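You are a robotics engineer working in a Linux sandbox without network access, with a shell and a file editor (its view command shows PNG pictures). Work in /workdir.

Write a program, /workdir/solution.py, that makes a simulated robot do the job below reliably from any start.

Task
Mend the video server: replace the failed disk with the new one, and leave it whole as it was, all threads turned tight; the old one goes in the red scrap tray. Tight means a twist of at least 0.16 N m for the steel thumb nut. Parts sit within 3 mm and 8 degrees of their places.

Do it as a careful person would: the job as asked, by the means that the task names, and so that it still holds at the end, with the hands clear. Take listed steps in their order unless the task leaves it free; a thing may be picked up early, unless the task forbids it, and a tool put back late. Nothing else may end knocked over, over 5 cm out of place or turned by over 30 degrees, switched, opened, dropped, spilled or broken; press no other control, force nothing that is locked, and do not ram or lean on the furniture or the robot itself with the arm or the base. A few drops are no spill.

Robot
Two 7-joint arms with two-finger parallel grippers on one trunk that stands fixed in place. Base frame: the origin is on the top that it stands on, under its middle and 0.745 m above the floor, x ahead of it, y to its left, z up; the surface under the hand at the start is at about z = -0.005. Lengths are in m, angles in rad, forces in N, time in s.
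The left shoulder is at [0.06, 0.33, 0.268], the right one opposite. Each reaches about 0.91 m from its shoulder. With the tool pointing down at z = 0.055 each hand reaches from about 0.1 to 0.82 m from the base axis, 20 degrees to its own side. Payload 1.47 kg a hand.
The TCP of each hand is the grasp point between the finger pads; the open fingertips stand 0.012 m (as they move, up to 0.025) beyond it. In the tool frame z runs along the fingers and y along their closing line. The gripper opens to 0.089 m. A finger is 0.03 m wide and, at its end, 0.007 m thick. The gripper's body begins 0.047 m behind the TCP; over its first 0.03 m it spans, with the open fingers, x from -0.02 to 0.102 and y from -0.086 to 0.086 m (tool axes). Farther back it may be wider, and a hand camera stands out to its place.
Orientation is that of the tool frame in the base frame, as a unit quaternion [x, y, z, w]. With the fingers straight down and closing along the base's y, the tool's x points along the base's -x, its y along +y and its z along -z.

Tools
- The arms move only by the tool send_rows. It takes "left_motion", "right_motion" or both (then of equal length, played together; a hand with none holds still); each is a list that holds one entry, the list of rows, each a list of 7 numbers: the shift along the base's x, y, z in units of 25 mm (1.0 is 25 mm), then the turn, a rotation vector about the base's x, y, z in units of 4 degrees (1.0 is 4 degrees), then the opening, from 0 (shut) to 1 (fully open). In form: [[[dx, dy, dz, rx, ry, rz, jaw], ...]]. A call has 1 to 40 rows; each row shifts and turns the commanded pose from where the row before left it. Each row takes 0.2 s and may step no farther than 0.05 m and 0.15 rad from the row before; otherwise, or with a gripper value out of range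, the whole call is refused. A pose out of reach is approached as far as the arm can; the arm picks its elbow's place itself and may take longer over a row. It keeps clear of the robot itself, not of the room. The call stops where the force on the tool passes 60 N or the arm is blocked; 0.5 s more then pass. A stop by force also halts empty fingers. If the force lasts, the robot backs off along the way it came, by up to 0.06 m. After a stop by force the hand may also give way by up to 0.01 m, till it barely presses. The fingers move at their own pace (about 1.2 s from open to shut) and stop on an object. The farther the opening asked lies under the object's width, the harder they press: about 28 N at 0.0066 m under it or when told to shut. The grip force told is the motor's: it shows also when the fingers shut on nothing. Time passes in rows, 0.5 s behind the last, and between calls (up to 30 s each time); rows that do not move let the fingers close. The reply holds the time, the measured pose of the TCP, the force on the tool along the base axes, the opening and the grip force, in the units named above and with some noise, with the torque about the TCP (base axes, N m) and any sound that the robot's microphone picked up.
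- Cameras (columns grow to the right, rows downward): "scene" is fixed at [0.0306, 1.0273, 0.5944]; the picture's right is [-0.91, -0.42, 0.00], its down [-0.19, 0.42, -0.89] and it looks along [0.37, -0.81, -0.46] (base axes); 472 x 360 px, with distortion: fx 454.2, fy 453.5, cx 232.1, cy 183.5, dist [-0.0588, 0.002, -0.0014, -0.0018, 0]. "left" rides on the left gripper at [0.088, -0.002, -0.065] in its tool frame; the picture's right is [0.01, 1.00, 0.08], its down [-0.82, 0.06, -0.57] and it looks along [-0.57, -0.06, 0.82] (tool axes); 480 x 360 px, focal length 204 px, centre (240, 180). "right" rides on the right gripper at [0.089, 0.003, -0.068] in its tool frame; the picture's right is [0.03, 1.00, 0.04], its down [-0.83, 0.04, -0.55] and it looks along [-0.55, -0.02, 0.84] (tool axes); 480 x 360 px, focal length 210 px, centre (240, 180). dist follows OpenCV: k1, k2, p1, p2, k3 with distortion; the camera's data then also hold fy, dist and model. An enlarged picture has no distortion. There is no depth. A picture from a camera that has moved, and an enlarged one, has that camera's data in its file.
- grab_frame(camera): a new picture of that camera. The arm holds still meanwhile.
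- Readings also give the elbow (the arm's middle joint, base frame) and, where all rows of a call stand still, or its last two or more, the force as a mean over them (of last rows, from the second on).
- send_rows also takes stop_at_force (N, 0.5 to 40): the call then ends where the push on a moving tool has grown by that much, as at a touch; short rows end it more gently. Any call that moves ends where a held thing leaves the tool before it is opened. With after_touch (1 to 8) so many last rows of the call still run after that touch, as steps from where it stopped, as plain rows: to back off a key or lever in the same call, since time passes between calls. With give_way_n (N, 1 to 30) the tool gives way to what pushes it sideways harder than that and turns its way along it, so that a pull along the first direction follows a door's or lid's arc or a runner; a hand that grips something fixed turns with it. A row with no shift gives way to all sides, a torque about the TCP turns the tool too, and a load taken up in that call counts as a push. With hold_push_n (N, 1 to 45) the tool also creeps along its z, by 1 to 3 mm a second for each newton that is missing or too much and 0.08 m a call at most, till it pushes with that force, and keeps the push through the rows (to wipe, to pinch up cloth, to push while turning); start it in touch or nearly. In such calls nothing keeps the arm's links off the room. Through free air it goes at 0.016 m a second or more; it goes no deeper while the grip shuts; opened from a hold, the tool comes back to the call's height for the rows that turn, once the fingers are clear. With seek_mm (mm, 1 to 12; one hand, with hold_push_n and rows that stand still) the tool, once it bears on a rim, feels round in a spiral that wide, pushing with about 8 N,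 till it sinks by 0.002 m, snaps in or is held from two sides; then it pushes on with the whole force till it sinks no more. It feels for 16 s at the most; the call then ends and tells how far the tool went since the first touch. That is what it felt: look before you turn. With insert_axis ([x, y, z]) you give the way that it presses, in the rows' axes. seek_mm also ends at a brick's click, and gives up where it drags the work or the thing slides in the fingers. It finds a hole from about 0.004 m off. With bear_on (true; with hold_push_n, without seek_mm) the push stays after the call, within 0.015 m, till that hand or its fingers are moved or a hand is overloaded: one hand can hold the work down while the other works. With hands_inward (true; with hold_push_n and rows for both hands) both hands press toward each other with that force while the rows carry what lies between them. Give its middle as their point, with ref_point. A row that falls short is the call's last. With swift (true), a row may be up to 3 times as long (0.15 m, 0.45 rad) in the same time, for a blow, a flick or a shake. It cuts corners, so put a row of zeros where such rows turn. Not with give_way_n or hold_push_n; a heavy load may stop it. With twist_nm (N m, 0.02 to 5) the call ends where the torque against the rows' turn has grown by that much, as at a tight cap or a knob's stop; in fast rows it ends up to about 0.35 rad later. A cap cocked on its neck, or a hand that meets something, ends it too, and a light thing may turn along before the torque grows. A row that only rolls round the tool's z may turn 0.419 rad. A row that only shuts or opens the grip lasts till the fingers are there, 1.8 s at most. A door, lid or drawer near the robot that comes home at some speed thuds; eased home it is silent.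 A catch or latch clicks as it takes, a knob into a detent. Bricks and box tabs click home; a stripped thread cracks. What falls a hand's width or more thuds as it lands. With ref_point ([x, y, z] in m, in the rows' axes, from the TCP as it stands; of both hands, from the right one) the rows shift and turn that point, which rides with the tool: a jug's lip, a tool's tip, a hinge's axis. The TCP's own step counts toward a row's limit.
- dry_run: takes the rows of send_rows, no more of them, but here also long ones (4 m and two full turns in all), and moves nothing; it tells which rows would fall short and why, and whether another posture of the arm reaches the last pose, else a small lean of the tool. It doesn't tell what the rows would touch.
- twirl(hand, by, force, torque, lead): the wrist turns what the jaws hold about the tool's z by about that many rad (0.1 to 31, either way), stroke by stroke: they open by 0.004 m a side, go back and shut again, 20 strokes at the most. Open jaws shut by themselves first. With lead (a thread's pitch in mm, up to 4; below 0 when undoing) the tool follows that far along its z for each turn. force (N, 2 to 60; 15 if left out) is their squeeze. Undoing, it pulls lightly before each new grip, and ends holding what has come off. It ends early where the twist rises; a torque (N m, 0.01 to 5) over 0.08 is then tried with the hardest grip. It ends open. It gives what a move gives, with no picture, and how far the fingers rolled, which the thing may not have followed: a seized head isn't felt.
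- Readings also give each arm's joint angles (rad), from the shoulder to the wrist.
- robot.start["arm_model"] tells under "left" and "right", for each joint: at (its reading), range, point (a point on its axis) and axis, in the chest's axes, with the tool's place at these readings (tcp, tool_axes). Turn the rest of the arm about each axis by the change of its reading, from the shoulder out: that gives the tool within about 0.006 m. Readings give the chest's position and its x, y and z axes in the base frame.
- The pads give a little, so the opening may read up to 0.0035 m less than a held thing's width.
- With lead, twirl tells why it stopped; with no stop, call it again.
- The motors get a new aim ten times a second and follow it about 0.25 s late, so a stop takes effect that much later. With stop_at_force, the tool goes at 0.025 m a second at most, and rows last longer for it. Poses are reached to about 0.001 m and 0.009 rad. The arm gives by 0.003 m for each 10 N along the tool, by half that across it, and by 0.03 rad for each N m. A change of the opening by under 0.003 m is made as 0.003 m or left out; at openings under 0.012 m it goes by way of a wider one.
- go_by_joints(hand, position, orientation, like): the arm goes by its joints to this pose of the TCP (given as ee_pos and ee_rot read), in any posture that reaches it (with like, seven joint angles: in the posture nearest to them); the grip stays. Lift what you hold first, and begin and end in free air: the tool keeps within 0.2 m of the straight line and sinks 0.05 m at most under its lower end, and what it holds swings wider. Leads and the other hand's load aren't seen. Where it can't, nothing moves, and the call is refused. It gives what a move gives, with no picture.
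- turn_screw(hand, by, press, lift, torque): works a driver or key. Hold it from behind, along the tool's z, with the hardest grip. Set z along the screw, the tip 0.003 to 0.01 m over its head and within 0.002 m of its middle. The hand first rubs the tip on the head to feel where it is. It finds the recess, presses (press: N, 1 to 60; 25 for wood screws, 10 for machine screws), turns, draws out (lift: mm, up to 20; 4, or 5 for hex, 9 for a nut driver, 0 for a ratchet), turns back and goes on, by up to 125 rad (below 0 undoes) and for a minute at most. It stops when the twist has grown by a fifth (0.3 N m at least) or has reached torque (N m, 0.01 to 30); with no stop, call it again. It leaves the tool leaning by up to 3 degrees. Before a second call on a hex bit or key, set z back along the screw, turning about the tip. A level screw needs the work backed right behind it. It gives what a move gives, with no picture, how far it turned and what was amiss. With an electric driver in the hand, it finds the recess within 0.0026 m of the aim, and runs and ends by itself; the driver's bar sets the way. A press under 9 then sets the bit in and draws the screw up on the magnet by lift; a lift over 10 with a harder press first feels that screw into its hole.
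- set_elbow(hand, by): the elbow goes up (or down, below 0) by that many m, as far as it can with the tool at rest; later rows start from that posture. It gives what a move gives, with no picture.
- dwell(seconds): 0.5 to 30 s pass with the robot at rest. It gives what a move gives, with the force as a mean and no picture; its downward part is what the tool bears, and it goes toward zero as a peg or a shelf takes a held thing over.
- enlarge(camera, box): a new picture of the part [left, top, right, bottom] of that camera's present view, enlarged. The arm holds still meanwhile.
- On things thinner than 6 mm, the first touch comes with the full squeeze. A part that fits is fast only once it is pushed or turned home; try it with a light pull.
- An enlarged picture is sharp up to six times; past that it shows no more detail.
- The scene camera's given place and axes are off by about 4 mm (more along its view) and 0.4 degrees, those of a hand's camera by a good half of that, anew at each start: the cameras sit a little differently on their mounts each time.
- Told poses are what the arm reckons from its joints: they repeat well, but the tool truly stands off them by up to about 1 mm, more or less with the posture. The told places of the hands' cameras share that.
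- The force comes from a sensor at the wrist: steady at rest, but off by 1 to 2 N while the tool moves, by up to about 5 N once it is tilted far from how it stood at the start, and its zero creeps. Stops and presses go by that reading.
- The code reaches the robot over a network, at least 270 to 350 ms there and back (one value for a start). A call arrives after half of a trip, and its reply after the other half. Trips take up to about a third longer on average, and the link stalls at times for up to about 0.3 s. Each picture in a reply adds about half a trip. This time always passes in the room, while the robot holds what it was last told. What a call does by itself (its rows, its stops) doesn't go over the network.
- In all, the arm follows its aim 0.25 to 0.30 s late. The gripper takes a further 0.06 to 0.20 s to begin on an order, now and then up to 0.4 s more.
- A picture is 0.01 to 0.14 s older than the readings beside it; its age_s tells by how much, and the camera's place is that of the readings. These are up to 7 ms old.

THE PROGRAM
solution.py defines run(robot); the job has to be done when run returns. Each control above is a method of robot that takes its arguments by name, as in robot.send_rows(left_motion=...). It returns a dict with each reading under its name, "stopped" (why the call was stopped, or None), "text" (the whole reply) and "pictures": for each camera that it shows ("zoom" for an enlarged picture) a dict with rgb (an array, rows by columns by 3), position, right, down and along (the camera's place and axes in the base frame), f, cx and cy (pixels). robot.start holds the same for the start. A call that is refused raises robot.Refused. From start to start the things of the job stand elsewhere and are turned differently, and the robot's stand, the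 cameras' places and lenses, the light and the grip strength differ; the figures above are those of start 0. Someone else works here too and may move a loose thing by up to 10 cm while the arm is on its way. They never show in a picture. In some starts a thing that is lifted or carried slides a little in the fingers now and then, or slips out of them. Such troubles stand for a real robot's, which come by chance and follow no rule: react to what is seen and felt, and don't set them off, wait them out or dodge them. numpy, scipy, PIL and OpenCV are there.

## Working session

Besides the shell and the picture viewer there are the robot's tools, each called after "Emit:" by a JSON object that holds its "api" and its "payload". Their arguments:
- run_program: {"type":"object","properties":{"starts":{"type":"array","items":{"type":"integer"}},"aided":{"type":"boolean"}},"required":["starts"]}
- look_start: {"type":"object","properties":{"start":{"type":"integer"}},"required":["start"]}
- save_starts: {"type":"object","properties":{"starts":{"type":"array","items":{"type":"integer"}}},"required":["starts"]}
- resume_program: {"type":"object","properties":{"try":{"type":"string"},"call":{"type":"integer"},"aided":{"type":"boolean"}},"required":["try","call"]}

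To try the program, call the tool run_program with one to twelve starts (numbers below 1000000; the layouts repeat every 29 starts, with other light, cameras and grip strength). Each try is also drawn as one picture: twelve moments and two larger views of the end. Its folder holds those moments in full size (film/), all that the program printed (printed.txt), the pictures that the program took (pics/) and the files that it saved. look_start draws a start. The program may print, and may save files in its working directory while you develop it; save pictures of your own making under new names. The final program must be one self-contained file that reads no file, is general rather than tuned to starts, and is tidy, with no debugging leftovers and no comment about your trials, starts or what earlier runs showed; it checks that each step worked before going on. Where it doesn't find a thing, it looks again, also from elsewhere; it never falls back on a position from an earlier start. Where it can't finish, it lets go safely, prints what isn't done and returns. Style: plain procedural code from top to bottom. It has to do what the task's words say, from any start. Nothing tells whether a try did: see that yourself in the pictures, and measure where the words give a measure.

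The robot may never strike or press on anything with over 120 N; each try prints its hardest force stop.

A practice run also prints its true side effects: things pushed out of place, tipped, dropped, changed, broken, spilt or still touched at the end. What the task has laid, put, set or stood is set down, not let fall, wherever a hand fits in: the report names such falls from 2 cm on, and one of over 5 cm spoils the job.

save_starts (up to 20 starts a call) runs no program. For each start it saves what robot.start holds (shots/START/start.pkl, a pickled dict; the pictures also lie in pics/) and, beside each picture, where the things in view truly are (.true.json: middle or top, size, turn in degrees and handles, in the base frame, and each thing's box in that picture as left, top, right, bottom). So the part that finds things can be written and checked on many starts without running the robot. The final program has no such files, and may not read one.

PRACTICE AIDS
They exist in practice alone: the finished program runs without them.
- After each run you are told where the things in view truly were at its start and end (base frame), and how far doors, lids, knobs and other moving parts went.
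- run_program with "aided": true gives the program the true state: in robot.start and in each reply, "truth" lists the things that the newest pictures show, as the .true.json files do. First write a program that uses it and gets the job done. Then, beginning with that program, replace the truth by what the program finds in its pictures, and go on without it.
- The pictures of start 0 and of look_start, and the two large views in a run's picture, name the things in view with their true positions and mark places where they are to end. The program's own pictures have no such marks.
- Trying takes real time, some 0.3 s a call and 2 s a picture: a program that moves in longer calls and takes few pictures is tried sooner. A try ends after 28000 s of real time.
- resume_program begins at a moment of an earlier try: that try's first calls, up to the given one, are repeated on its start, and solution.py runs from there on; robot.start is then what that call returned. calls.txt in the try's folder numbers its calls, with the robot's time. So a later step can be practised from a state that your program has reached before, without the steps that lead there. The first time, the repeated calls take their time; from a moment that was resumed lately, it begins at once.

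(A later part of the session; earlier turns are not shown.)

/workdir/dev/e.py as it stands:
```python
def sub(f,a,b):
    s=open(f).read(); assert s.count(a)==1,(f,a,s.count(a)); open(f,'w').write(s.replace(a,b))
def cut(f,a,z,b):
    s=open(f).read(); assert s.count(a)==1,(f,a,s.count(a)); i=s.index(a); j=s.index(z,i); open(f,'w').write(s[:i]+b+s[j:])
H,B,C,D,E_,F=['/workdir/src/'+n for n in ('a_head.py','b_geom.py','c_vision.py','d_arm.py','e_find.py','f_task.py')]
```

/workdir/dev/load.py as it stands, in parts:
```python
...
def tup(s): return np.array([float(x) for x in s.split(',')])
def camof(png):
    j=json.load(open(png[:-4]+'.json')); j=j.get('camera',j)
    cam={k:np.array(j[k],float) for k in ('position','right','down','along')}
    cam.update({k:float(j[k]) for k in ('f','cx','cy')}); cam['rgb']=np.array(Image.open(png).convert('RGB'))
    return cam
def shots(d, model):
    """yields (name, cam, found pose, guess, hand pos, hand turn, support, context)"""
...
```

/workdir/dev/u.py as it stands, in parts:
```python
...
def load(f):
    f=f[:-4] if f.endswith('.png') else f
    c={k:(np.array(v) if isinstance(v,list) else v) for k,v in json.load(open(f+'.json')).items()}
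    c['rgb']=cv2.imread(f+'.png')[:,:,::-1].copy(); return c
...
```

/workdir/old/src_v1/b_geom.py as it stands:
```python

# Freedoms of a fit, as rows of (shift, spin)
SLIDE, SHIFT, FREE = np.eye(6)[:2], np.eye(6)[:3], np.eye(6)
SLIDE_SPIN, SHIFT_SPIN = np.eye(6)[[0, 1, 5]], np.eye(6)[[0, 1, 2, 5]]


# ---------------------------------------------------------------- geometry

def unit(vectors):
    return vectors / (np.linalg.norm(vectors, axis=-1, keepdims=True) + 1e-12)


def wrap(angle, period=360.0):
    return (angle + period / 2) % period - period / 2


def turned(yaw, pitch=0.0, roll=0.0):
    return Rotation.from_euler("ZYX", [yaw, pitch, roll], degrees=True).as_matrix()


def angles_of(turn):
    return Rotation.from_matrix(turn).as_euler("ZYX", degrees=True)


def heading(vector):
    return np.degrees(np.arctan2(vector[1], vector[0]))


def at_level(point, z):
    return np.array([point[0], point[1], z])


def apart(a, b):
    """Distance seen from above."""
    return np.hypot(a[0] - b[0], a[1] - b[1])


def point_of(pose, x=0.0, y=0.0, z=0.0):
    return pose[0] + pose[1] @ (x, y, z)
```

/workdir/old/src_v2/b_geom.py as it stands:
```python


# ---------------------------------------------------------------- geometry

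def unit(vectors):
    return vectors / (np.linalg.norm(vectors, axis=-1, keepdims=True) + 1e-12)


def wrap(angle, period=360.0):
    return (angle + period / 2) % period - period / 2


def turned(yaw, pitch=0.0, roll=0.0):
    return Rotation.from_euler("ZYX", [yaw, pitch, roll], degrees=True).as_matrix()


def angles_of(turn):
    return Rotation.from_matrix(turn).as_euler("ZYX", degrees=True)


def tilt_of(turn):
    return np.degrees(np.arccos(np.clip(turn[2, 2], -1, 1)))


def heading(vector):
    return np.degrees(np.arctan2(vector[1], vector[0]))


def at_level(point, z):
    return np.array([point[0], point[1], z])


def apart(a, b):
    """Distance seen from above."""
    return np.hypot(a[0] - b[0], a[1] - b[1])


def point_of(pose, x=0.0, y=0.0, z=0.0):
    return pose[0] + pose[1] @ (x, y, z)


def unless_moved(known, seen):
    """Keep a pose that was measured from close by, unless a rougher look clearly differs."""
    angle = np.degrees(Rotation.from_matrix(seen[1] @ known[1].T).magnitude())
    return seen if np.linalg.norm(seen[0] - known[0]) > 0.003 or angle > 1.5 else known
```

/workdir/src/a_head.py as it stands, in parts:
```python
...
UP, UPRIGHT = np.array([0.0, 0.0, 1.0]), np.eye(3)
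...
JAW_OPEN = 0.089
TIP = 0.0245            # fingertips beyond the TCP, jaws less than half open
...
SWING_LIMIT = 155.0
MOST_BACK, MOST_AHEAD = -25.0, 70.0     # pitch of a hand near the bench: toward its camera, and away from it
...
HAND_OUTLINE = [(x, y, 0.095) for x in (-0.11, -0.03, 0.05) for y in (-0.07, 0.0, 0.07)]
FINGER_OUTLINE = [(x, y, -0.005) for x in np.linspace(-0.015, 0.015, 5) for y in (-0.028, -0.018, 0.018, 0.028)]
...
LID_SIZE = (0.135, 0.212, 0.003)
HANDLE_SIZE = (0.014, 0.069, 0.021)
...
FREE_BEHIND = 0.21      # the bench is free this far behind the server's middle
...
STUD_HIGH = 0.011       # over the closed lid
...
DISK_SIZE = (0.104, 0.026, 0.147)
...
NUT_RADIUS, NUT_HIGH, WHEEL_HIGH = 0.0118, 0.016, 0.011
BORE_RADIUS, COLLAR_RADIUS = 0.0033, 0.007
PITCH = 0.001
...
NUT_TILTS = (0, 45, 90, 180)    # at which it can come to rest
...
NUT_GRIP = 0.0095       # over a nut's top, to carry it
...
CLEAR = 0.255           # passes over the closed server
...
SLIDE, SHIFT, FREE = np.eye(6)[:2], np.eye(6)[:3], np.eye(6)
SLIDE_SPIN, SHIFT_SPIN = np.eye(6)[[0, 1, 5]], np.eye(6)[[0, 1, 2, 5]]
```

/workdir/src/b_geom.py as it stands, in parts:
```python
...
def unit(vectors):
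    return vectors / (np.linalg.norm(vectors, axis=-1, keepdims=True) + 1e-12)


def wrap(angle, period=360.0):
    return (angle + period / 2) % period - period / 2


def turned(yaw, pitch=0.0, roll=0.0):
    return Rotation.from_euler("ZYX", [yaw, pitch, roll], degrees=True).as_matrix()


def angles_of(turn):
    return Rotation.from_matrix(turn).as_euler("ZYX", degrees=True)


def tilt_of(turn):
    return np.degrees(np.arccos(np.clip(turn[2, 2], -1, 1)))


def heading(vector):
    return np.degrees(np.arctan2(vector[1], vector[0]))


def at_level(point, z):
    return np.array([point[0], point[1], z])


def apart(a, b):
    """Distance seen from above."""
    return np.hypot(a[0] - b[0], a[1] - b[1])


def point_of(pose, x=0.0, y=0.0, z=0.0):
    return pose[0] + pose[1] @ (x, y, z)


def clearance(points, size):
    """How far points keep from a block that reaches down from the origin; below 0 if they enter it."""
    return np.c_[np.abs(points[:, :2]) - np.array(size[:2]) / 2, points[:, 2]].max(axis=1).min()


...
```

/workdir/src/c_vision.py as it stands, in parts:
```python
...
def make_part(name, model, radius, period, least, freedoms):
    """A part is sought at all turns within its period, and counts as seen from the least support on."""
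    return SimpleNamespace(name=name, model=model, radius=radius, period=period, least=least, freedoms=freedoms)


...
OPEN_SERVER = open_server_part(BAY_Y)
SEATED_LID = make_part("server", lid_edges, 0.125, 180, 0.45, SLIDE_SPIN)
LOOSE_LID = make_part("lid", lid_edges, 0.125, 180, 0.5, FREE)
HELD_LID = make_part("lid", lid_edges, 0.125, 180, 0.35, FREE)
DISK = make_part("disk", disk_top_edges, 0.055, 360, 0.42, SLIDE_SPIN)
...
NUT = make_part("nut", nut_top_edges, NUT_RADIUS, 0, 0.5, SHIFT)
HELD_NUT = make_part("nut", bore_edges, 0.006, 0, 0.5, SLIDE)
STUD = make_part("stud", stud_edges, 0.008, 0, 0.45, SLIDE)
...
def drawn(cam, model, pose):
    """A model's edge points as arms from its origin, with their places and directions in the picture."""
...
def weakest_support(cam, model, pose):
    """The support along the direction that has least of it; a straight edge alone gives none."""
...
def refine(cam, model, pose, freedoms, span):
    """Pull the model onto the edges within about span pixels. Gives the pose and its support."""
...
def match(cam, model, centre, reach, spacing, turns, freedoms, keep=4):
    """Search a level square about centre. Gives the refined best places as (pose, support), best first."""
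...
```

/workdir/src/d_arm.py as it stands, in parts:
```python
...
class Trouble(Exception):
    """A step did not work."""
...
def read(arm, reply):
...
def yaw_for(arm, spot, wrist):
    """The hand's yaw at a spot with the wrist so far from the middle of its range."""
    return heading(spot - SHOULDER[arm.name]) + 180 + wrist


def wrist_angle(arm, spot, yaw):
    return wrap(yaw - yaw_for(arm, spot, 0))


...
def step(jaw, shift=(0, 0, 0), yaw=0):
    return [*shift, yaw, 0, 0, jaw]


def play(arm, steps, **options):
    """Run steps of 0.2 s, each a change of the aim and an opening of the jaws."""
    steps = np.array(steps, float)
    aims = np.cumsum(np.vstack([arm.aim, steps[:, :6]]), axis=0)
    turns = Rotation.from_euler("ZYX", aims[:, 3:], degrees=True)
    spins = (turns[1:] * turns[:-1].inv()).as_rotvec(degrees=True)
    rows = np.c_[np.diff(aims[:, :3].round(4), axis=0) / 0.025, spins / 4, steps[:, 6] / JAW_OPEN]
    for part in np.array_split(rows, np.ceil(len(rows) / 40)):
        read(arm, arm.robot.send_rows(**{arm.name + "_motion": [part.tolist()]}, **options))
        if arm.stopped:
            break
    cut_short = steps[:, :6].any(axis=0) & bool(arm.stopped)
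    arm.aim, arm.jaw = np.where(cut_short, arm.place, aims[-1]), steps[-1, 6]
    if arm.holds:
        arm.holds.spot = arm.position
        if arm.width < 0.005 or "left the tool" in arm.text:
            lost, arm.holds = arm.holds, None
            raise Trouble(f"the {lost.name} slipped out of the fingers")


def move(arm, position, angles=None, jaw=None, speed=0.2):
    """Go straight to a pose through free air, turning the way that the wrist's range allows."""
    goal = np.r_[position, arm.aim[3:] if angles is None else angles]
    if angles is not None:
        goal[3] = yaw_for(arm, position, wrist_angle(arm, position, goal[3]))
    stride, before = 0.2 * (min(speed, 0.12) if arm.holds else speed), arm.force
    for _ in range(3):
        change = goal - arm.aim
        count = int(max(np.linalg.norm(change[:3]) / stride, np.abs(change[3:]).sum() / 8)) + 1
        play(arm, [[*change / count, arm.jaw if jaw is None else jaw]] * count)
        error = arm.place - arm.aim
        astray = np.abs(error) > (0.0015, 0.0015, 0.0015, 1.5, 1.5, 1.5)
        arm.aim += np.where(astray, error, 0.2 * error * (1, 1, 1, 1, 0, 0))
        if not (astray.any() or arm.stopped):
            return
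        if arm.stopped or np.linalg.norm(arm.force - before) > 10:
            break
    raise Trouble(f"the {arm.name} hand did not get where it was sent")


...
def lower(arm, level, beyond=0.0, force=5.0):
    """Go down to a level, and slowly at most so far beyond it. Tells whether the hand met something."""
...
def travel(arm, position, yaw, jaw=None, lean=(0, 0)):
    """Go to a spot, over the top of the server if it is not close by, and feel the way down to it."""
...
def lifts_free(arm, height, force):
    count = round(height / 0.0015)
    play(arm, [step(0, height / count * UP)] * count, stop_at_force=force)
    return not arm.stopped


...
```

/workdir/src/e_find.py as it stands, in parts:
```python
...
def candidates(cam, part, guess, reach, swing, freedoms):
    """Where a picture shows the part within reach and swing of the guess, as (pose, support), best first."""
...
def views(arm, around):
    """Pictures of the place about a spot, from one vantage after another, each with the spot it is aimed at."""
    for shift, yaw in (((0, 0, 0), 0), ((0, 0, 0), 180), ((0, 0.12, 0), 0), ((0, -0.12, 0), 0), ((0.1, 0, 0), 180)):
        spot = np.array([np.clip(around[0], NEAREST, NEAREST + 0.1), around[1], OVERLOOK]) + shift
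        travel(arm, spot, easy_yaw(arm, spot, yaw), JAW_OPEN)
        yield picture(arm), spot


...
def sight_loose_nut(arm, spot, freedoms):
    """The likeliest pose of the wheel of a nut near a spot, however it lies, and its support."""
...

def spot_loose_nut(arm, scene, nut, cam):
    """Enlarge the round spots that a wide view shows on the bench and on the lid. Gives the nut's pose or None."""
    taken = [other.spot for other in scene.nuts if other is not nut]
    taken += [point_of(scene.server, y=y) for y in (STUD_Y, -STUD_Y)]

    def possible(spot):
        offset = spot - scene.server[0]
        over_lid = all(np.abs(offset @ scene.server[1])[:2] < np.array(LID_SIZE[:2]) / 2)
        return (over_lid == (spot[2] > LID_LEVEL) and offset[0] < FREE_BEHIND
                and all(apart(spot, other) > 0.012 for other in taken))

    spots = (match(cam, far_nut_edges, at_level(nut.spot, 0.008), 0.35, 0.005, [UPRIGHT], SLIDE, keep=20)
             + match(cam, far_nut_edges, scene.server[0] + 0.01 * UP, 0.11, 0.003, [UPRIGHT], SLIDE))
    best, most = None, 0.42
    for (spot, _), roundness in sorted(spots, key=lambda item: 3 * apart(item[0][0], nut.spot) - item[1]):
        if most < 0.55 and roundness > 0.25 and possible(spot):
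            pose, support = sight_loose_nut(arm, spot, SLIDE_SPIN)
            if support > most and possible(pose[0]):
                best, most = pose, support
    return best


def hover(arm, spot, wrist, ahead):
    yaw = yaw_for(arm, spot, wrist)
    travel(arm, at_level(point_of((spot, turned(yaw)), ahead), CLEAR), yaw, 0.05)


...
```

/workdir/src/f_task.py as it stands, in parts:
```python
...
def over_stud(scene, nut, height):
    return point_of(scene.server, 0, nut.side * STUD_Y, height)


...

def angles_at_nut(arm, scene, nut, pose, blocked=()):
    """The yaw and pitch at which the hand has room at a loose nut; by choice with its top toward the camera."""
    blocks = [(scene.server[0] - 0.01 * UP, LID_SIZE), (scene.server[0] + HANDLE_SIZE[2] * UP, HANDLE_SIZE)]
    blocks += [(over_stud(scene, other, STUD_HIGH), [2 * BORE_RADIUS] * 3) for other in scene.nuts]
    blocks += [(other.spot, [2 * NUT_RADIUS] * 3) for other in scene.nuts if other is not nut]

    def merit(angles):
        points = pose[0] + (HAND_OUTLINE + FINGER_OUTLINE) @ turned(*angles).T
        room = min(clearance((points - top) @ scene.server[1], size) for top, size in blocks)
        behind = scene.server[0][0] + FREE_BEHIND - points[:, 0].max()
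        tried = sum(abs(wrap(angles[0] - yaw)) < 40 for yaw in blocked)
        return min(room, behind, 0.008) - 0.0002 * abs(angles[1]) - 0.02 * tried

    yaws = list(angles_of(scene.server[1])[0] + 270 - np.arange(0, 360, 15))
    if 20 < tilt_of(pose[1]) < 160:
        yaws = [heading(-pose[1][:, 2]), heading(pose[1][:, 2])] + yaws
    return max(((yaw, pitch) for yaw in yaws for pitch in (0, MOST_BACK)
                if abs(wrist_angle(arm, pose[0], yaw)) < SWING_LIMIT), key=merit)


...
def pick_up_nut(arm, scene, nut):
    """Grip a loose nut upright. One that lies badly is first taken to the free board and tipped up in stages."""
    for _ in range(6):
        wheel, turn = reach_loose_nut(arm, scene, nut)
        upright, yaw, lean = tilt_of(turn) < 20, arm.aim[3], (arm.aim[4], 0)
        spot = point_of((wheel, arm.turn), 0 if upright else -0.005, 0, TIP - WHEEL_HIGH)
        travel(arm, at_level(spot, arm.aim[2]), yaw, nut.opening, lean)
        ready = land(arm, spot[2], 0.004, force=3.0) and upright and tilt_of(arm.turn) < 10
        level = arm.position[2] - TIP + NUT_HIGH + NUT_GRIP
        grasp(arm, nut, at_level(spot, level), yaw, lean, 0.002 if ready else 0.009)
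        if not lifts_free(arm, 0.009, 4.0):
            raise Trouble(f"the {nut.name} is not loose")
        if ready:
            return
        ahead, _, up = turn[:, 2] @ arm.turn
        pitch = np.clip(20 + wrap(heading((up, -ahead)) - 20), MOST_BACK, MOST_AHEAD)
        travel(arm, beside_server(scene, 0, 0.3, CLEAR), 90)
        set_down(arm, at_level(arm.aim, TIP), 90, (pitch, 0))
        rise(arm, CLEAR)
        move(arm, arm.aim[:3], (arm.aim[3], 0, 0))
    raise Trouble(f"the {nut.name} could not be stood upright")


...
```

```bash
cd /workdir && cat > dev/t3.py <<'E'
exec(open('/workdir/dev/load.py').read())
rows=[]
for d in sorted(glob.glob('runs/02[3-8]_*')):
    if not os.path.exists(d+'/log.txt'): continue
    out=[]
    for name,cam,pose,guess,pos,turn,sup in shots(d,'bore_edges'):
        (p,_),s=candidates(cam,HELD_NUT,(guess,UPRIGHT),0.005,6,SHIFT)[0]
        r=((p-pos)@turn+(0,0,NUT_GRIP))*1000
        rows.append([*r,s,sup]); out.append(f'{r[0]:.1f},{r[2]:.1f}')
    if d[5:8]=='027': print(d[14:],' '.join(out),end=' | ')
rows=np.array(rows); print(); print(len(rows)); print(np.percentile(rows,[0,2,16,50,84,98,100],axis=0).round(2))
# uncalibrated: compare the range to the bore with the range to the TCP
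import pickle
for s,ns in (('2005',(270,274)),('2002',(298,302)),('2006',(269,273,323))):
    for n in ns:
        cam=camof(f'runs/036_start{s}/pics/{n}_zoom.png')
        ray=unit(cam['along']+cam['right']*(240-cam['cx'])/cam['f']+cam['down']*(190-cam['cy'])/cam['f'])
        (p,_),sup=candidates(cam,HELD_NUT,(cam['position']+0.118*ray,UPRIGHT),0.005,6,SHIFT)[0]
        print(s,n,(1000*p).round(1),round(sup,2))
E
python3 dev/t3.py; for d in runs/02[5-8]_*; do grep -A12 "screw_nut_tight<" $d/log.txt | grep "R feel_level" | awk '{printf "%.1f\n", 1000*$5-204}'; done | sort -n | uniq -c | tr '\n' ' ' | tr -s ' '
```

```text
100 0.6,0.9 -0.5,0.7 -0.7,1.0 -1.0,1.2 | 102 -1.1,0.2 -1.8,0.3 -0.7,-0.2 -1.2,-0.3 | 103 -0.4,1.9 -1.5,1.8 0.3,2.1 -0.2,1.9 | 104 -0.3,1.4 -0.0,-1.3 0.1,0.9 -0.2,0.5 -0.4,1.6 -0.7,1.7 | 105 -0.8,1.0 -0.9,1.0 -0.9,1.2 -1.4,1.3 | 106 -0.5,0.3 -1.1,0.0 -0.3,0.5 -0.4,0.4 | 107 -1.0,1.4 -0.9,1.7 -0.2,1.1 -0.7,1.6 | 108 -0.1,1.2 -0.3,1.5 -0.8,0.9 -0.6,1.0 | 110 -0.2,0.7 -0.4,0.7 -1.1,2.3 -2.0,2.9 | 111 -0.2,1.3 -0.3,1.2 -0.2,1.4 -0.4,1.5 | 112 -1.3,1.7 -1.7,1.5 -0.2,1.7 -0.6,1.5 | 113 -1.3,1.0 -2.0,1.3 -0.9,1.3 -1.2,1.0 | 
196
[[-2.5  -0.83 -5.11  0.67  0.66]
 [-2.01 -0.57 -4.41  0.84  0.84]
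 [-1.07 -0.26 -2.56  0.9   0.89]
 [-0.19  0.02  0.47  0.91  0.91]
 [ 0.66  0.31  1.32  0.92  0.92]
 [ 1.66  0.55  1.94  0.94  0.93]
 [ 2.42  1.23  2.93  0.94  0.94]]
2005 270 [315.3 341.   32.7] 0.89
2005 274 [362.9  55.5 252.9] 0.86
2002 298 [349.5 334.9  35.7] 0.85
2002 302 [365.9  47.8 255.2] 0.91
2006 269 [360.  321.2  22.9] 0.82
2006 273 [383.4  32.2 242.8] 0.91
2006 323 [419.4 320.2  22.8] 0.92
 3 -0.4 5 -0.3 9 -0.2 15 -0.1 12 0.0 16 0.1 13 0.2 8 0.3 3 0.4 
```

```bash
cd /workdir && cat > dev/t5.py <<'E'
exec(open('/workdir/dev/load.py').read())
np.set_printoptions(suppress=True,linewidth=200)
rows=[]
for d in sorted(glob.glob('runs/02[3-8]_*')):
    if not os.path.exists(d+'/log.txt'): continue
    L=open(d+'/log.txt').read().split('\n')
    idx=[i for i,l in enumerate(L) if ' V bore_edges' in l]
    for i,(name,cam,pose,guess,pos,turn,sup) in zip(idx,shots(d,'bore_edges')):
        if 'move<bring' not in L[i+1]: continue
        nxt=L[i+1:i+16]
        land=[l for l in nxt if 'land<set_nut' in l]; top=[l for l in nxt if 'R nut_on_stud (' in l]
        if len(land)!=1 or not top: continue
        T=lambda l,k=0: tup(re.findall(r'\(([-\d.,]+)\)',l)[k])
        (p,_),s=candidates(cam,HELD_NUT,(guess,UPRIGHT),0.005,6,SHIFT)[0]
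        true=(T(top[0])-T(land[0]))@turn+(0,0,1000*NUT_GRIP)
        slide=(pose[0]-pos)@turn*1000+(0,0,1000*NUT_GRIP); shift=(p-pos)@turn*1000+(0,0,1000*NUT_GRIP)
        # aim error of the old way: where the nut ended minus where it was aimed, and the push
        pushed=(T(land[0])-T(L[i+1]))@turn
        rows.append([int(d[5:8]),slide[2],shift[2],true[2],shift[2]-true[2],slide[0]-true[0],shift[0]-true[0],shift[0]-slide[0],pushed[0],(T(land[0],2)@turn)[0]])
rows=np.array(rows)
print('run slidez shiftz truez dz  slide_dx shift_dx shift-slide pushed Fx')
for sel in (rows[:,1]<-1.5,rows[:,1]>=-1.5):
    print(sel.sum()); print(np.percentile(rows[sel],[0,16,50,84,100],axis=0).round(2))
print(np.corrcoef(rows[:,2],rows[:,3])[0,1], rows[:,4:7].std(0), np.corrcoef(rows[sel,7],rows[sel,8]+0.15*rows[sel,9])[0,1], np.polyfit(rows[sel,7],rows[sel,8]+0.15*rows[sel,9],1))
E
python3 dev/t5.py
```

```text
run slidez shiftz truez dz  slide_dx shift_dx shift-slide pushed Fx
1
[[28.   -1.6  -0.1  -0.3   0.2  -0.67 -2.53 -1.87 -0.03 -0.37]
 [28.   -1.6  -0.1  -0.3   0.2  -0.67 -2.53 -1.87 -0.03 -0.37]
 [28.   -1.6  -0.1  -0.3   0.2  -0.67 -2.53 -1.87 -0.03 -0.37]
 [28.   -1.6  -0.1  -0.3   0.2  -0.67 -2.53 -1.87 -0.03 -0.37]
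 [28.   -1.6  -0.1  -0.3   0.2  -0.67 -2.53 -1.87 -0.03 -0.37]]
40
[[27.   -0.9  -0.62 -1.89 -0.31 -1.65 -2.47 -2.98 -0.57 -2.47]
 [27.   -0.37  0.3  -0.47  0.32 -0.35 -1.72 -1.73 -0.31 -0.82]
 [27.   -0.    1.05 -0.    1.05  0.11 -1.26 -1.33  0.11 -0.28]
 [28.    0.35  1.56  0.47  1.63  0.5  -0.45 -0.64  0.53  0.58]
 [28.    0.7   2.93  1.2   3.36  1.07  0.2   0.42  1.2   2.86]]
0.3943784767270691 [0.7160975  0.49951406 0.68547468] -0.06396494420892095 [-0.05297007  0.03748168]
```

```bash
cd /workdir && ls runs/036_start2005/pics | grep png | sed -n 4,14p | tr '\n' ' '; cat > dev/t6.py <<'E'
exec(open('/workdir/dev/load.py').read())
np.set_printoptions(suppress=True,linewidth=200)
P=sorted(glob.glob('runs/036_start2005/pics/*.png'))
cam=camof(P[12]); true=np.array([.327,.238,.213])
(p,_),s=candidates(cam,HELD_NUT,(true,UPRIGHT),0.01,6,SHIFT)[0]; fix=true-p; print(P[12],fix*1000,s)
cam=camof('runs/036_start2005/pics/274_zoom.png'); cam['position']+=fix
(p,_),s=candidates(cam,HELD_NUT,(np.array([.365,.055,.2545]),UPRIGHT),0.01,6,SHIFT)[0]; print('held',p*1000,'nominal z 254.5')
ims=[]
def fit(png,spot,fr,fix=0):
    cam=camof(png); cam['position']+=fix; found=[]
    for tilt in NUT_TILTS:
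        turns=[turned(yaw,tilt) for yaw in range(0,360,15 if tilt%180 else 360)]
        found+=match(cam,whole_nut_edges,np.array(spot),0.018,0.0012,turns,fr)
    r=sorted(((pose,weakest_support(cam,whole_nut_edges,pose),s) for pose,s in found),key=lambda i:-i[1])
    pf,sf=refine(cam,whole_nut_edges,r[0][0],FREE,4)
    print(png[-28:],[(round(tilt_of(p[1])),round(heading(p[1][:,2])),round(float(w),2),round(float(s),2)) for p,w,s in r[:3]],(r[0][0][0]*1000).round(1),'free',round(tilt_of(pf[1])),round(float(weakest_support(cam,whole_nut_edges,pf)),2))
    im=cam['rgb'].copy()
    for u,v in drawn(cam,whole_nut_edges,r[0][0])[1]: cv2.circle(im,(int(u),int(v)),1,(255,0,0),-1)
    ims.append(im[60:300,80:400])
for n in (288,318,341): fit(f'runs/036_start2005/pics/{n}_zoom.png',(.364,.077,.208),SLIDE_SPIN)
for n in (345,354): fit(f'runs/036_start2005/pics/{n}_zoom.png',(.364,.077,.208),SHIFT_SPIN,fix)
for n in (348,370,376): fit(f'runs/036_start2006/pics/{n}_zoom.png',(.401,.242,.011),SLIDE_SPIN)
Image.fromarray(np.vstack([np.hstack(ims[:4]),np.hstack(ims[4:])])).save('dev/s.png')
E
python3 dev/t6.py; sed -n 300,322p runs/036_start2006/calls.txt | awk '{printf "%s:%s:%.1f ", $1, substr($4,1,1), $2-p; p=$2}'
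```

```text
006_right.png 009_zoom.png 012_zoom.png 014_zoom.png 017_zoom.png 038_left.png 040_zoom.png 043_zoom.png 045_zoom.png 048_zoom.png 066_zoom.png runs/036_start2005/pics/048_zoom.png [ 0.77447143 -0.14062798  5.57815618] 0.8091043
held [363.62949773  55.38282668 258.49896477] nominal z 254.5
_start2005/pics/288_zoom.png [(90, 41, 0.49, 0.51), (90, -43, 0.34, 0.3), (45, 116, 0.31, 0.25)] [364.3  76.2 208. ] free 91 0.33
_start2005/pics/318_zoom.png [(90, 41, 0.48, 0.5), (45, 157, 0.3, 0.29), (45, 114, 0.3, 0.26)] [364.6  76.2 208. ] free 91 0.36
_start2005/pics/341_zoom.png [(90, 42, 0.66, 0.64), (90, -138, 0.43, 0.4), (90, 42, 0.42, 0.49)] [367.   78.7 208. ] free 89 0.68
_start2005/pics/345_zoom.png [(90, 42, 0.31, 0.31), (90, 99, 0.24, 0.24), (90, 43, 0.2, 0.18)] [366.7  72.7 204.3] free 90 0.35
_start2005/pics/354_zoom.png [(90, 42, 0.34, 0.33), (0, 0, 0.3, 0.29), (45, -170, 0.26, 0.28)] [365.3  77.1 208.7] free 88 0.39
_start2006/pics/348_zoom.png [(0, 0, 0.52, 0.59), (180, 0, 0.46, 0.43), (45, -114, 0.41, 0.4)] [401.8 241.9  11. ] free 12 0.71
_start2006/pics/370_zoom.png [(0, 0, 0.73, 0.69), (45, 117, 0.7, 0.67), (45, 102, 0.63, 0.64)] [398.  244.1  11. ] free 22 0.77
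_start2006/pics/376_zoom.png [(90, -177, 0.05, 0.03), (90, -170, 0.04, 0.05), (45, -71, 0.04, 0.04)] [417.7 231.7  11. ] free 90 0.07
300:e:766.2 301:e:0.6 302:e:0.7 303:e:0.6 304:e:0.6 305:e:0.6 306:e:0.7 307:e:0.6 308:e:0.6 309:e:0.6 310:e:0.7 311:e:0.6 312:e:0.6 313:e:0.6 314:e:0.6 315:e:0.6 316:e:0.7 317:s:3.9 318:s:3.2 319:s:1.3 320:s:2.6 321:g:0.3 322:e:0.5 
```

View /workdir/dev/s.png

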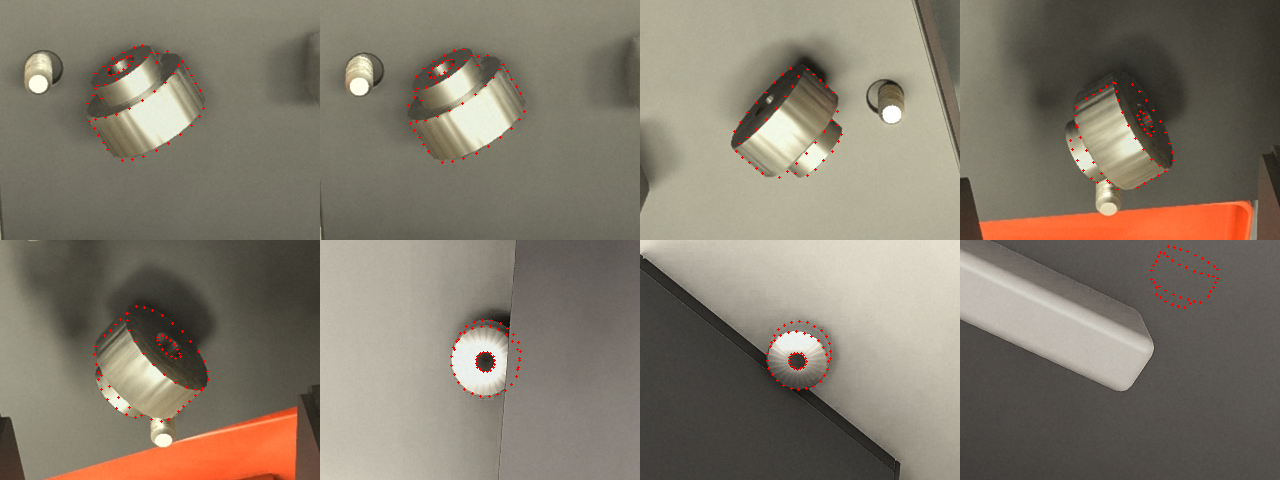

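```bash
cd /workdir && cat > dev/t7.py <<'E'
exec(open('/workdir/dev/load.py').read())
res=[]
for run,rng,z in (('2005',range(289,308),0.017),('2006',list(range(333,345))+list(range(349,365)),0.009)):
  for n in rng:
    f=glob.glob(f'runs/036_start{run}/pics/{n}_zoom.png')
    if not f: continue
    cam=camof(f[0]); ray=cam['along']+cam['right']*(240-cam['cx'])/cam['f']+cam['down']*(180-cam['cy'])/cam['f']
    spot=cam['position']+ray*(z-cam['position'][2])/ray[2]; found=[]
    for tilt in NUT_TILTS:
        found+=match(cam,whole_nut_edges,spot,0.018,0.0012,[turned(yaw,tilt) for yaw in range(0,360,15 if tilt%180 else 360)],SLIDE_SPIN)
    pose,w=max(((pose,weakest_support(cam,whole_nut_edges,pose)) for pose,s in found),key=lambda i:i[1])
    im=cam['rgb'].copy()
    for u,v in drawn(cam,whole_nut_edges,pose)[1]: cv2.circle(im,(int(u),int(v)),1,(255,0,0),-1)
    res.append((float(w),run,n,pose[0].round(3),im[60:300,80:400]))
res.sort(key=lambda r:-r[0])
for r in res[:4]: print(round(r[0],2),*r[1:4])
Image.fromarray(np.hstack([r[4] for r in res[:4]])).save('dev/s.png')
E
python3 dev/t7.py; cat dev/e.py; cat dev/mock.py | head -70
```

```text
0.48 2005 307 [ 0.463 -0.27   0.017]
0.48 2005 292 [ 0.305 -0.034  0.017]
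0.46 2006 336 [0.449 0.15  0.009]
0.45 2005 306 [ 0.316 -0.263  0.017]
def sub(f,a,b):
    s=open(f).read(); assert s.count(a)==1,(f,a,s.count(a)); open(f,'w').write(s.replace(a,b))
def cut(f,a,z,b):
    s=open(f).read(); assert s.count(a)==1,(f,a,s.count(a)); i=s.index(a); j=s.index(z,i); open(f,'w').write(s[:i]+b+s[j:])
H,B,C,D,E_,F=['/workdir/src/'+n for n in ('a_head.py','b_geom.py','c_vision.py','d_arm.py','e_find.py','f_task.py')]
# kinematic smoke test: exercises all code paths with faked contacts and sightings; argv[1] = chance of a faked fault
import sys,os,pickle,random,io,contextlib,numpy as np,traceback
from scipy.spatial.transform import Rotation as R
src=open('/workdir/solution.py').read(); start=pickle.load(open('/workdir/shots/1/start.pkl','rb'))
os.makedirs('/tmp/mock',exist_ok=True); os.chdir('/tmp/mock')
def frames():
    f=sys._getframe(1); out={}
    while f: out.setdefault(f.f_code.co_name,f.f_locals); f=f.f_back
    return out
class Robot:
    class Refused(Exception): pass
    def __init__(s,p):
        s.start=start; s.t=0; s.n=0; s.bad=lambda k=1:random.random()<p*k
        s.a={h:dict(p=np.array(start[h+'_ee_pos']),R=R.from_quat(start[h+'_ee_rot']),w=0.089,held=0) for h in('left','right')}
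    def reply(s,stopped=None,text=''):
        r=dict(stopped=stopped,text=text,time_s=s.t); s.n+=1; assert s.n<6000,'endless'
        for h,a in s.a.items():
            sg=1 if h=='left' else -1; x=a['R'].apply([-1,0,0])
            rel=(np.arctan2(x[1],x[0])-np.arctan2(a['p'][1]-sg*0.33,a['p'][0]-0.06))%(2*np.pi)-np.pi
            r.update({h+'_ee_pos':a['p'].tolist(),h+'_ee_rot':a['R'].as_quat().tolist(),h+'_wrist_force':[0,0,0],h+'_ft_torque':[0,0,a.get('T',0)],h+'_grip_width':a['w'],h+'_grip_force':0,h+'_joint angles':[0]*6+[sg*rel],h+'_elbow':[0,0,0.5]})
        return r
    def send_rows(s,left_motion=None,right_motion=None,**k):
        a=s.a['left' if left_motion else 'right']; rows=(left_motion or right_motion)[0]; F=frames(); z0=a['p'][2]
        assert 1<=len(rows)<=40 and all(type(x) is float for r in rows for x in r)
        for r in np.array(rows):
            v=np.radians(r[3:6]*4); roll=np.linalg.norm(np.cross(v,a['R'].apply([0,0,1])))<0.005
            assert np.linalg.norm(r[:3])<=2.0001 and np.linalg.norm(v)<=(0.419 if roll else 0.15) and 0<=r[6]<=1,r
            a['p']=a['p']+r[:3]*0.025; a['R']=R.from_rotvec(v)*a['R']
        s.t+=0.2*len(rows)+0.9
        if 'grasp' in F and 'travel' not in F and r[6]==0: a['held']=0 if s.bad() else F['grasp']['thing'].width
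        elif r[6]*0.089>a['held'] or s.bad(0.1): a['held']=0
        a['w']=max(r[6]*0.089,a['held']); a['T']=0.3 if 'tighten' in F and abs(np.array(rows)[:,5]).sum()>0 and random.random()<0.5 else 0
        if 'land' in F and 'stop_at_force' in k and a['p'][2]<F['land']['level']+F['land']['arm'].board:
            a['p'][2]=F['land']['level']+F['land']['arm'].board+0.0015+(0.02 if s.bad() else 0); return s.reply('force')
        if 'stop_at_force' in k and s.bad(): return s.reply('force')
        if 'twist_nm' in k and random.random()<0.3: return s.reply('twist')
        return s.reply(None,'heard: pop snap' if 'strain' in F and not s.bad() else '')
    def twirl(s,hand,**k): s.a[hand].update(w=0.032,held=0); return s.reply(None,'' if s.bad() else 'rose to the torque')
    def dwell(s,seconds): return s.reply()
    def go_by_joints(s,hand,position,orientation,like=None):
        if s.bad(): raise s.Refused('no')
        s.a[hand].update(p=np.array(position),R=R.from_quat(orientation)); return s.reply()
    def cam(s,h):
        c=dict(start['pictures'][h])
        if h=='scene': return c
        a=s.a[h]; d=a['R']*R.from_quat(start[h+'_ee_rot']).inv()
        c['position']=a['p']+d.apply(c['position']-start[h+'_ee_pos'])
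        for k in('right','down','along'): c[k]=d.apply(c[k])
        return c
    def grab_frame(s,camera): return dict(pictures={camera:s.cam(camera)},stopped=None,text='')
    def enlarge(s,camera,box):
        assert 0<=box[0]<box[2]<=480 and 0<=box[1]<box[3]<=360,box
        return dict(pictures={'zoom':s.cam(camera)},stopped=None,text='')
seen=set()
def once(p,seed):
    random.seed(seed); G={}; exec(compile(src,'solution.py','exec'),G); rob=Robot(p); real=dict(G)
    def match(cam,model,centre,reach,step,turns,freedoms,*a,**k):
        key=getattr(model,'__name__','p'),len(freedoms)
        if key not in seen: seen.add(key); real['match'](cam,model,centre,min(reach,3*step),step,turns[:2],freedoms,*a,**k)
        return [((np.array(centre),turns[len(turns)//2]),0.1 if rob.bad() or ('nut_on_stud' in frames() and 'put_nut_on' in frames() and 'top' not in frames()['put_nut_on']) else 0.9+(0.05 if rob.bad(3) else 0))]
    def tab_colour(cam,disk):
        real['tab_colour'](cam,disk); F=frames()
        return -0.5 if any('new' in k or 'spare' in k for k in F) else 0.5
    def tray_in(cam,centre,*a,**k):
        real['tray_in'](cam,centre,*a,**k); return None if rob.bad() else (G['at_level'](centre,0.004),np.eye(3))
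    G.update(weakest_support=lambda *a:real["weakest_support"](*a)*0+(0.1 if rob.bad() else 0.7),match=match,tab_colour=tab_colour,tray_in=tray_in)
    o=io.StringIO()
    with contextlib.redirect_stdout(o):
        try: G['run'](rob)
        except Exception: print('CRASH',traceback.format_exc())
```

View /workdir/dev/s.png

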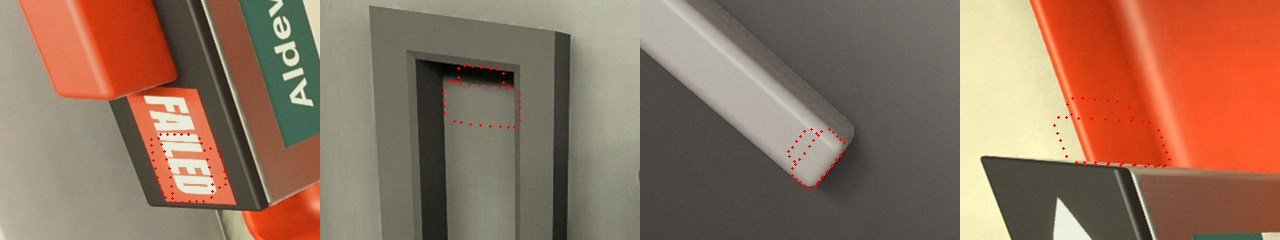

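```bash
cd /workdir && rm -rf old/src_v5 && cp -r src old/src_v5 && for d in runs/02[5-8]_*; do grep -A6 "lower<reach_loose" $d/log.txt | grep "R sight_loose" | awk '{print $NF, $(NF-4)}'; done | sort -n | head -14 | tr '\n' ';'; echo; python3 - <<'E'
exec(open('dev/e.py').read())
# --- dry runs
cut(D,'def play(arm, steps','    for part in np.array_split(rows','''def rows_through(aims, jaws):
    turns = Rotation.from_euler("ZYX", aims[:, 3:], degrees=True)
    spins = (turns[1:] * turns[:-1].inv()).as_rotvec(degrees=True)
    return np.c_[np.diff(aims[:, :3].round(4), axis=0) / 0.025, spins / 4, jaws / JAW_OPEN]


def aim_at(arm, position, angles):
    """The aim for a pose, with the yaw counted the way round that the wrist's range allows."""
    return np.r_[position, yaw_for(arm, position, wrist_angle(arm, position, angles[0])), angles[1:]]


def in_reach(arm, position, angles):
    """Tells, without moving, whether the hand can go over a spot and down to it."""
    over, goal = aim_at(arm, at_level(position, CLEAR), angles), aim_at(arm, position, angles)
    aims = np.vstack([np.linspace(arm.aim, over, 10, endpoint=False), np.linspace(over, goal, 6)])
    rows = rows_through(aims, np.full(len(aims) - 1, arm.jaw))
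    return "every row is in reach" in arm.robot.dry_run(**{arm.name + "_motion": [rows.tolist()]})["text"]


def play(arm, steps, **options):
    """Run steps of 0.2 s, each a change of the aim and an opening of the jaws."""
    steps = np.array(steps, float)
    aims = np.cumsum(np.vstack([arm.aim, steps[:, :6]]), axis=0)
    rows = rows_through(aims, steps[:, 6])
''')
cut(D,'''    """Go straight to a pose through free air''','    stride, before','''    """Go straight to a pose through free air."""
    goal = np.r_[position, arm.aim[3:]] if angles is None else aim_at(arm, position, angles)
''')
sub(D,'''    count = round(height / 0.0015)
    play(arm, [step(0, height / count * UP)] * count, stop_at_force=force)''','''    count = round(height / 0.0015)
    play(arm, [step(0, height / count * turned(*arm.aim[3:])[:, 2])] * count, stop_at_force=force)''')
# --- parts
sub(B,'''SEATED_LID = make_part("server", lid_edges, 0.125, 180, 0.45, SLIDE_SPIN)
LOOSE_LID = make_part("lid", lid_edges, 0.125, 180, 0.5, FREE)
''','''SEATED_LID = make_part("server", lid_edges, 0.125, 180, 0.45, FREE)
LOOSE_LID = make_part("lid", lid_edges, 0.125, 180, 0.5, FREE)
''')
sub(B,'bore_edges, 0.006, 0, 0.5, SLIDE)','bore_edges, 0.006, 0, 0.5, SHIFT)')
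sub(H,'BORE_RADIUS, COLLAR_RADIUS = 0.0033, 0.007','BORE_RADIUS, COLLAR_RADIUS = 0.00335, 0.007')
# --- loose nut
cut(E_,'    best, most = None, 0.42','def hover','''    best, most = None, -np.inf
    for (spot, _), roundness in sorted(spots, key=lambda item: 3 * apart(item[0][0], nut.spot) - item[1]):
        if roundness < 0.25 or not possible(spot):
            continue
        pose, support = sight_loose_nut(arm, spot, SLIDE_SPIN)
        belief = support - 0.4 * apart(spot, nut.spot) - 0.05 * len(yaws_tried(nut, spot))
        if support > 0.4 and belief > most and possible(pose[0]):
            best, most = pose, belief
        if most > 0.5:
            break
    return best


''')
sub(E_,'def spot_loose_nut(','''def sight_nut_again(arm, known, freedoms):
    """The nut's pose as seen from here, or None. A faint fit counts if it bears out the known pose."""
    pose, support = sight_loose_nut(arm, known[0], freedoms)
    same = apart(pose[0], known[0]) < 0.007 and pose[1][:, 2] @ known[1][:, 2] > 0.95
    return pose if support > (0.27 if same else 0.5) else None


def yaws_tried(nut, spot):
    """Those at which the hand went for the nut at this spot in vain."""
    return [yaw for where, yaw in nut.misses if apart(where, spot) < 0.02]


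def spot_loose_nut(''')
cut(F,'def angles_at_nut','        level = arm.position[2] - TIP + NUT_HIGH','''def stances_at_nut(arm, scene, nut, pose):
    """The (yaw, pitch, shift along its x) at which the hand has room at a loose nut, best first.

    By choice the hand is upright and centred, with the nut's top toward the camera.
    """
    blocks = [(scene.server[0] - 0.01 * UP, LID_SIZE), (scene.server[0] + HANDLE_SIZE[2] * UP, HANDLE_SIZE),
              (scene.failed.spot, np.add(DISK_SIZE, 0.03))]
    blocks += [(over_stud(scene, other, STUD_HIGH), [2 * BORE_RADIUS] * 3) for other in scene.nuts]
    blocks += [(other.spot, [2 * NUT_RADIUS] * 3) for other in scene.nuts if other is not nut]

    def room(yaw, pitch, shift):
        points = pose[0] + np.add(HAND_OUTLINE + FINGER_OUTLINE, (shift, 0, 0)) @ turned(yaw, pitch).T
        behind = scene.server[0][0] + FREE_BEHIND - points[:, 0].max()
        return min(behind, *(clearance((points - top) @ scene.server[1], size) for top, size in blocks))

    def merit(stance):
        yaw, pitch, shift = stance
        misses = sum(abs(wrap(yaw - tried)) < 40 for tried in yaws_tried(nut, pose[0]))
        return min(room(*stance), 0.008) - 0.0002 * abs(pitch) - 0.3 * abs(shift) - 0.01 * misses

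    yaws = list(angles_of(scene.server[1])[0] + 270 - np.arange(0, 360, 15))
    if 20 < tilt_of(pose[1]) < 160:
        yaws = [heading(-pose[1][:, 2]), heading(pose[1][:, 2])] + yaws
    stances = [max(((yaw, pitch, shift) for shift in (0, -0.006, -0.012)), key=merit)
               for yaw in yaws for pitch in (0, MOST_BACK) if abs(wrist_angle(arm, pose[0], yaw)) < SWING_LIMIT]
    return sorted((stance for stance in stances if room(*stance) > -0.008), key=merit, reverse=True)


def reach_loose_nut(arm, scene, nut):
    """Find the nut and bring the open fingers close over it. Gives its pose and the shift to grip it with."""
    for cam, _ in views(arm, nut.spot):
        rough = spot_loose_nut(arm, scene, nut, cam)
        for yaw, pitch, shift in stances_at_nut(arm, scene, nut, rough) if rough else ():
            spot = point_of((rough[0], turned(yaw, pitch)), shift, 0, TIP)
            if not in_reach(arm, spot - 0.02 * UP, (yaw, pitch, 0)):
                continue
            travel(arm, at_level(spot, CLEAR), yaw, 0.05, (pitch, 0))
            pose = sight_nut_again(arm, rough, SLIDE_SPIN)
            if pose and not lower(arm, spot[2] + 0.03, force=3.0):
                pose = sight_nut_again(arm, pose, SHIFT_SPIN)
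                if pose:
                    return pose, shift
            nut.misses.append((rough[0], yaw))
            break
    raise Trouble(f"the {nut.name} was not found within reach")


def pick_up_nut(arm, scene, nut):
    """Grip a loose nut upright. One that lies badly is first taken to the free board and tipped up in stages."""
    for _ in range(6):
        (wheel, turn), shift = reach_loose_nut(arm, scene, nut)
        yaw, lean = arm.aim[3], (arm.aim[4], 0)
        if tilt_of(turn) > 20:
            shift = min(shift, -0.005)
        spot = point_of((wheel, arm.turn), shift, 0, TIP - WHEEL_HIGH)
        nut.misses.append((wheel, yaw))
        travel(arm, at_level(spot, arm.aim[2]), yaw, nut.opening, lean)
        ready = land(arm, spot[2], 0.004, force=3.0) and shift == 0 and tilt_of(arm.turn) < 10
''')
sub(F,'''            raise Trouble(f"the {nut.name} is not loose")
''','''            raise Trouble(f"the {nut.name} is not loose")
        nut.misses = []
''')
E
grep -n "misses" src/*.py
```

```text
0.05 0;0.08 45;0.09 45;0.11 45;0.40 90;0.41 90;0.46 0;0.47 90;0.48 0;0.51 90;0.53 0;0.57 0;0.57 0;0.59 0;Traceback (most recent call last):
  File "<stdin>", line 35, in <module>
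  File "<string>", line 2, in sub
AssertionError: ('/workdir/src/b_geom.py', 'SEATED_LID = make_part("server", lid_edges, 0.125, 180, 0.45, SLIDE_SPIN)\nLOOSE_LID = make_part("lid", lid_edges, 0.125, 180, 0.5, FREE)\n', 0)
```

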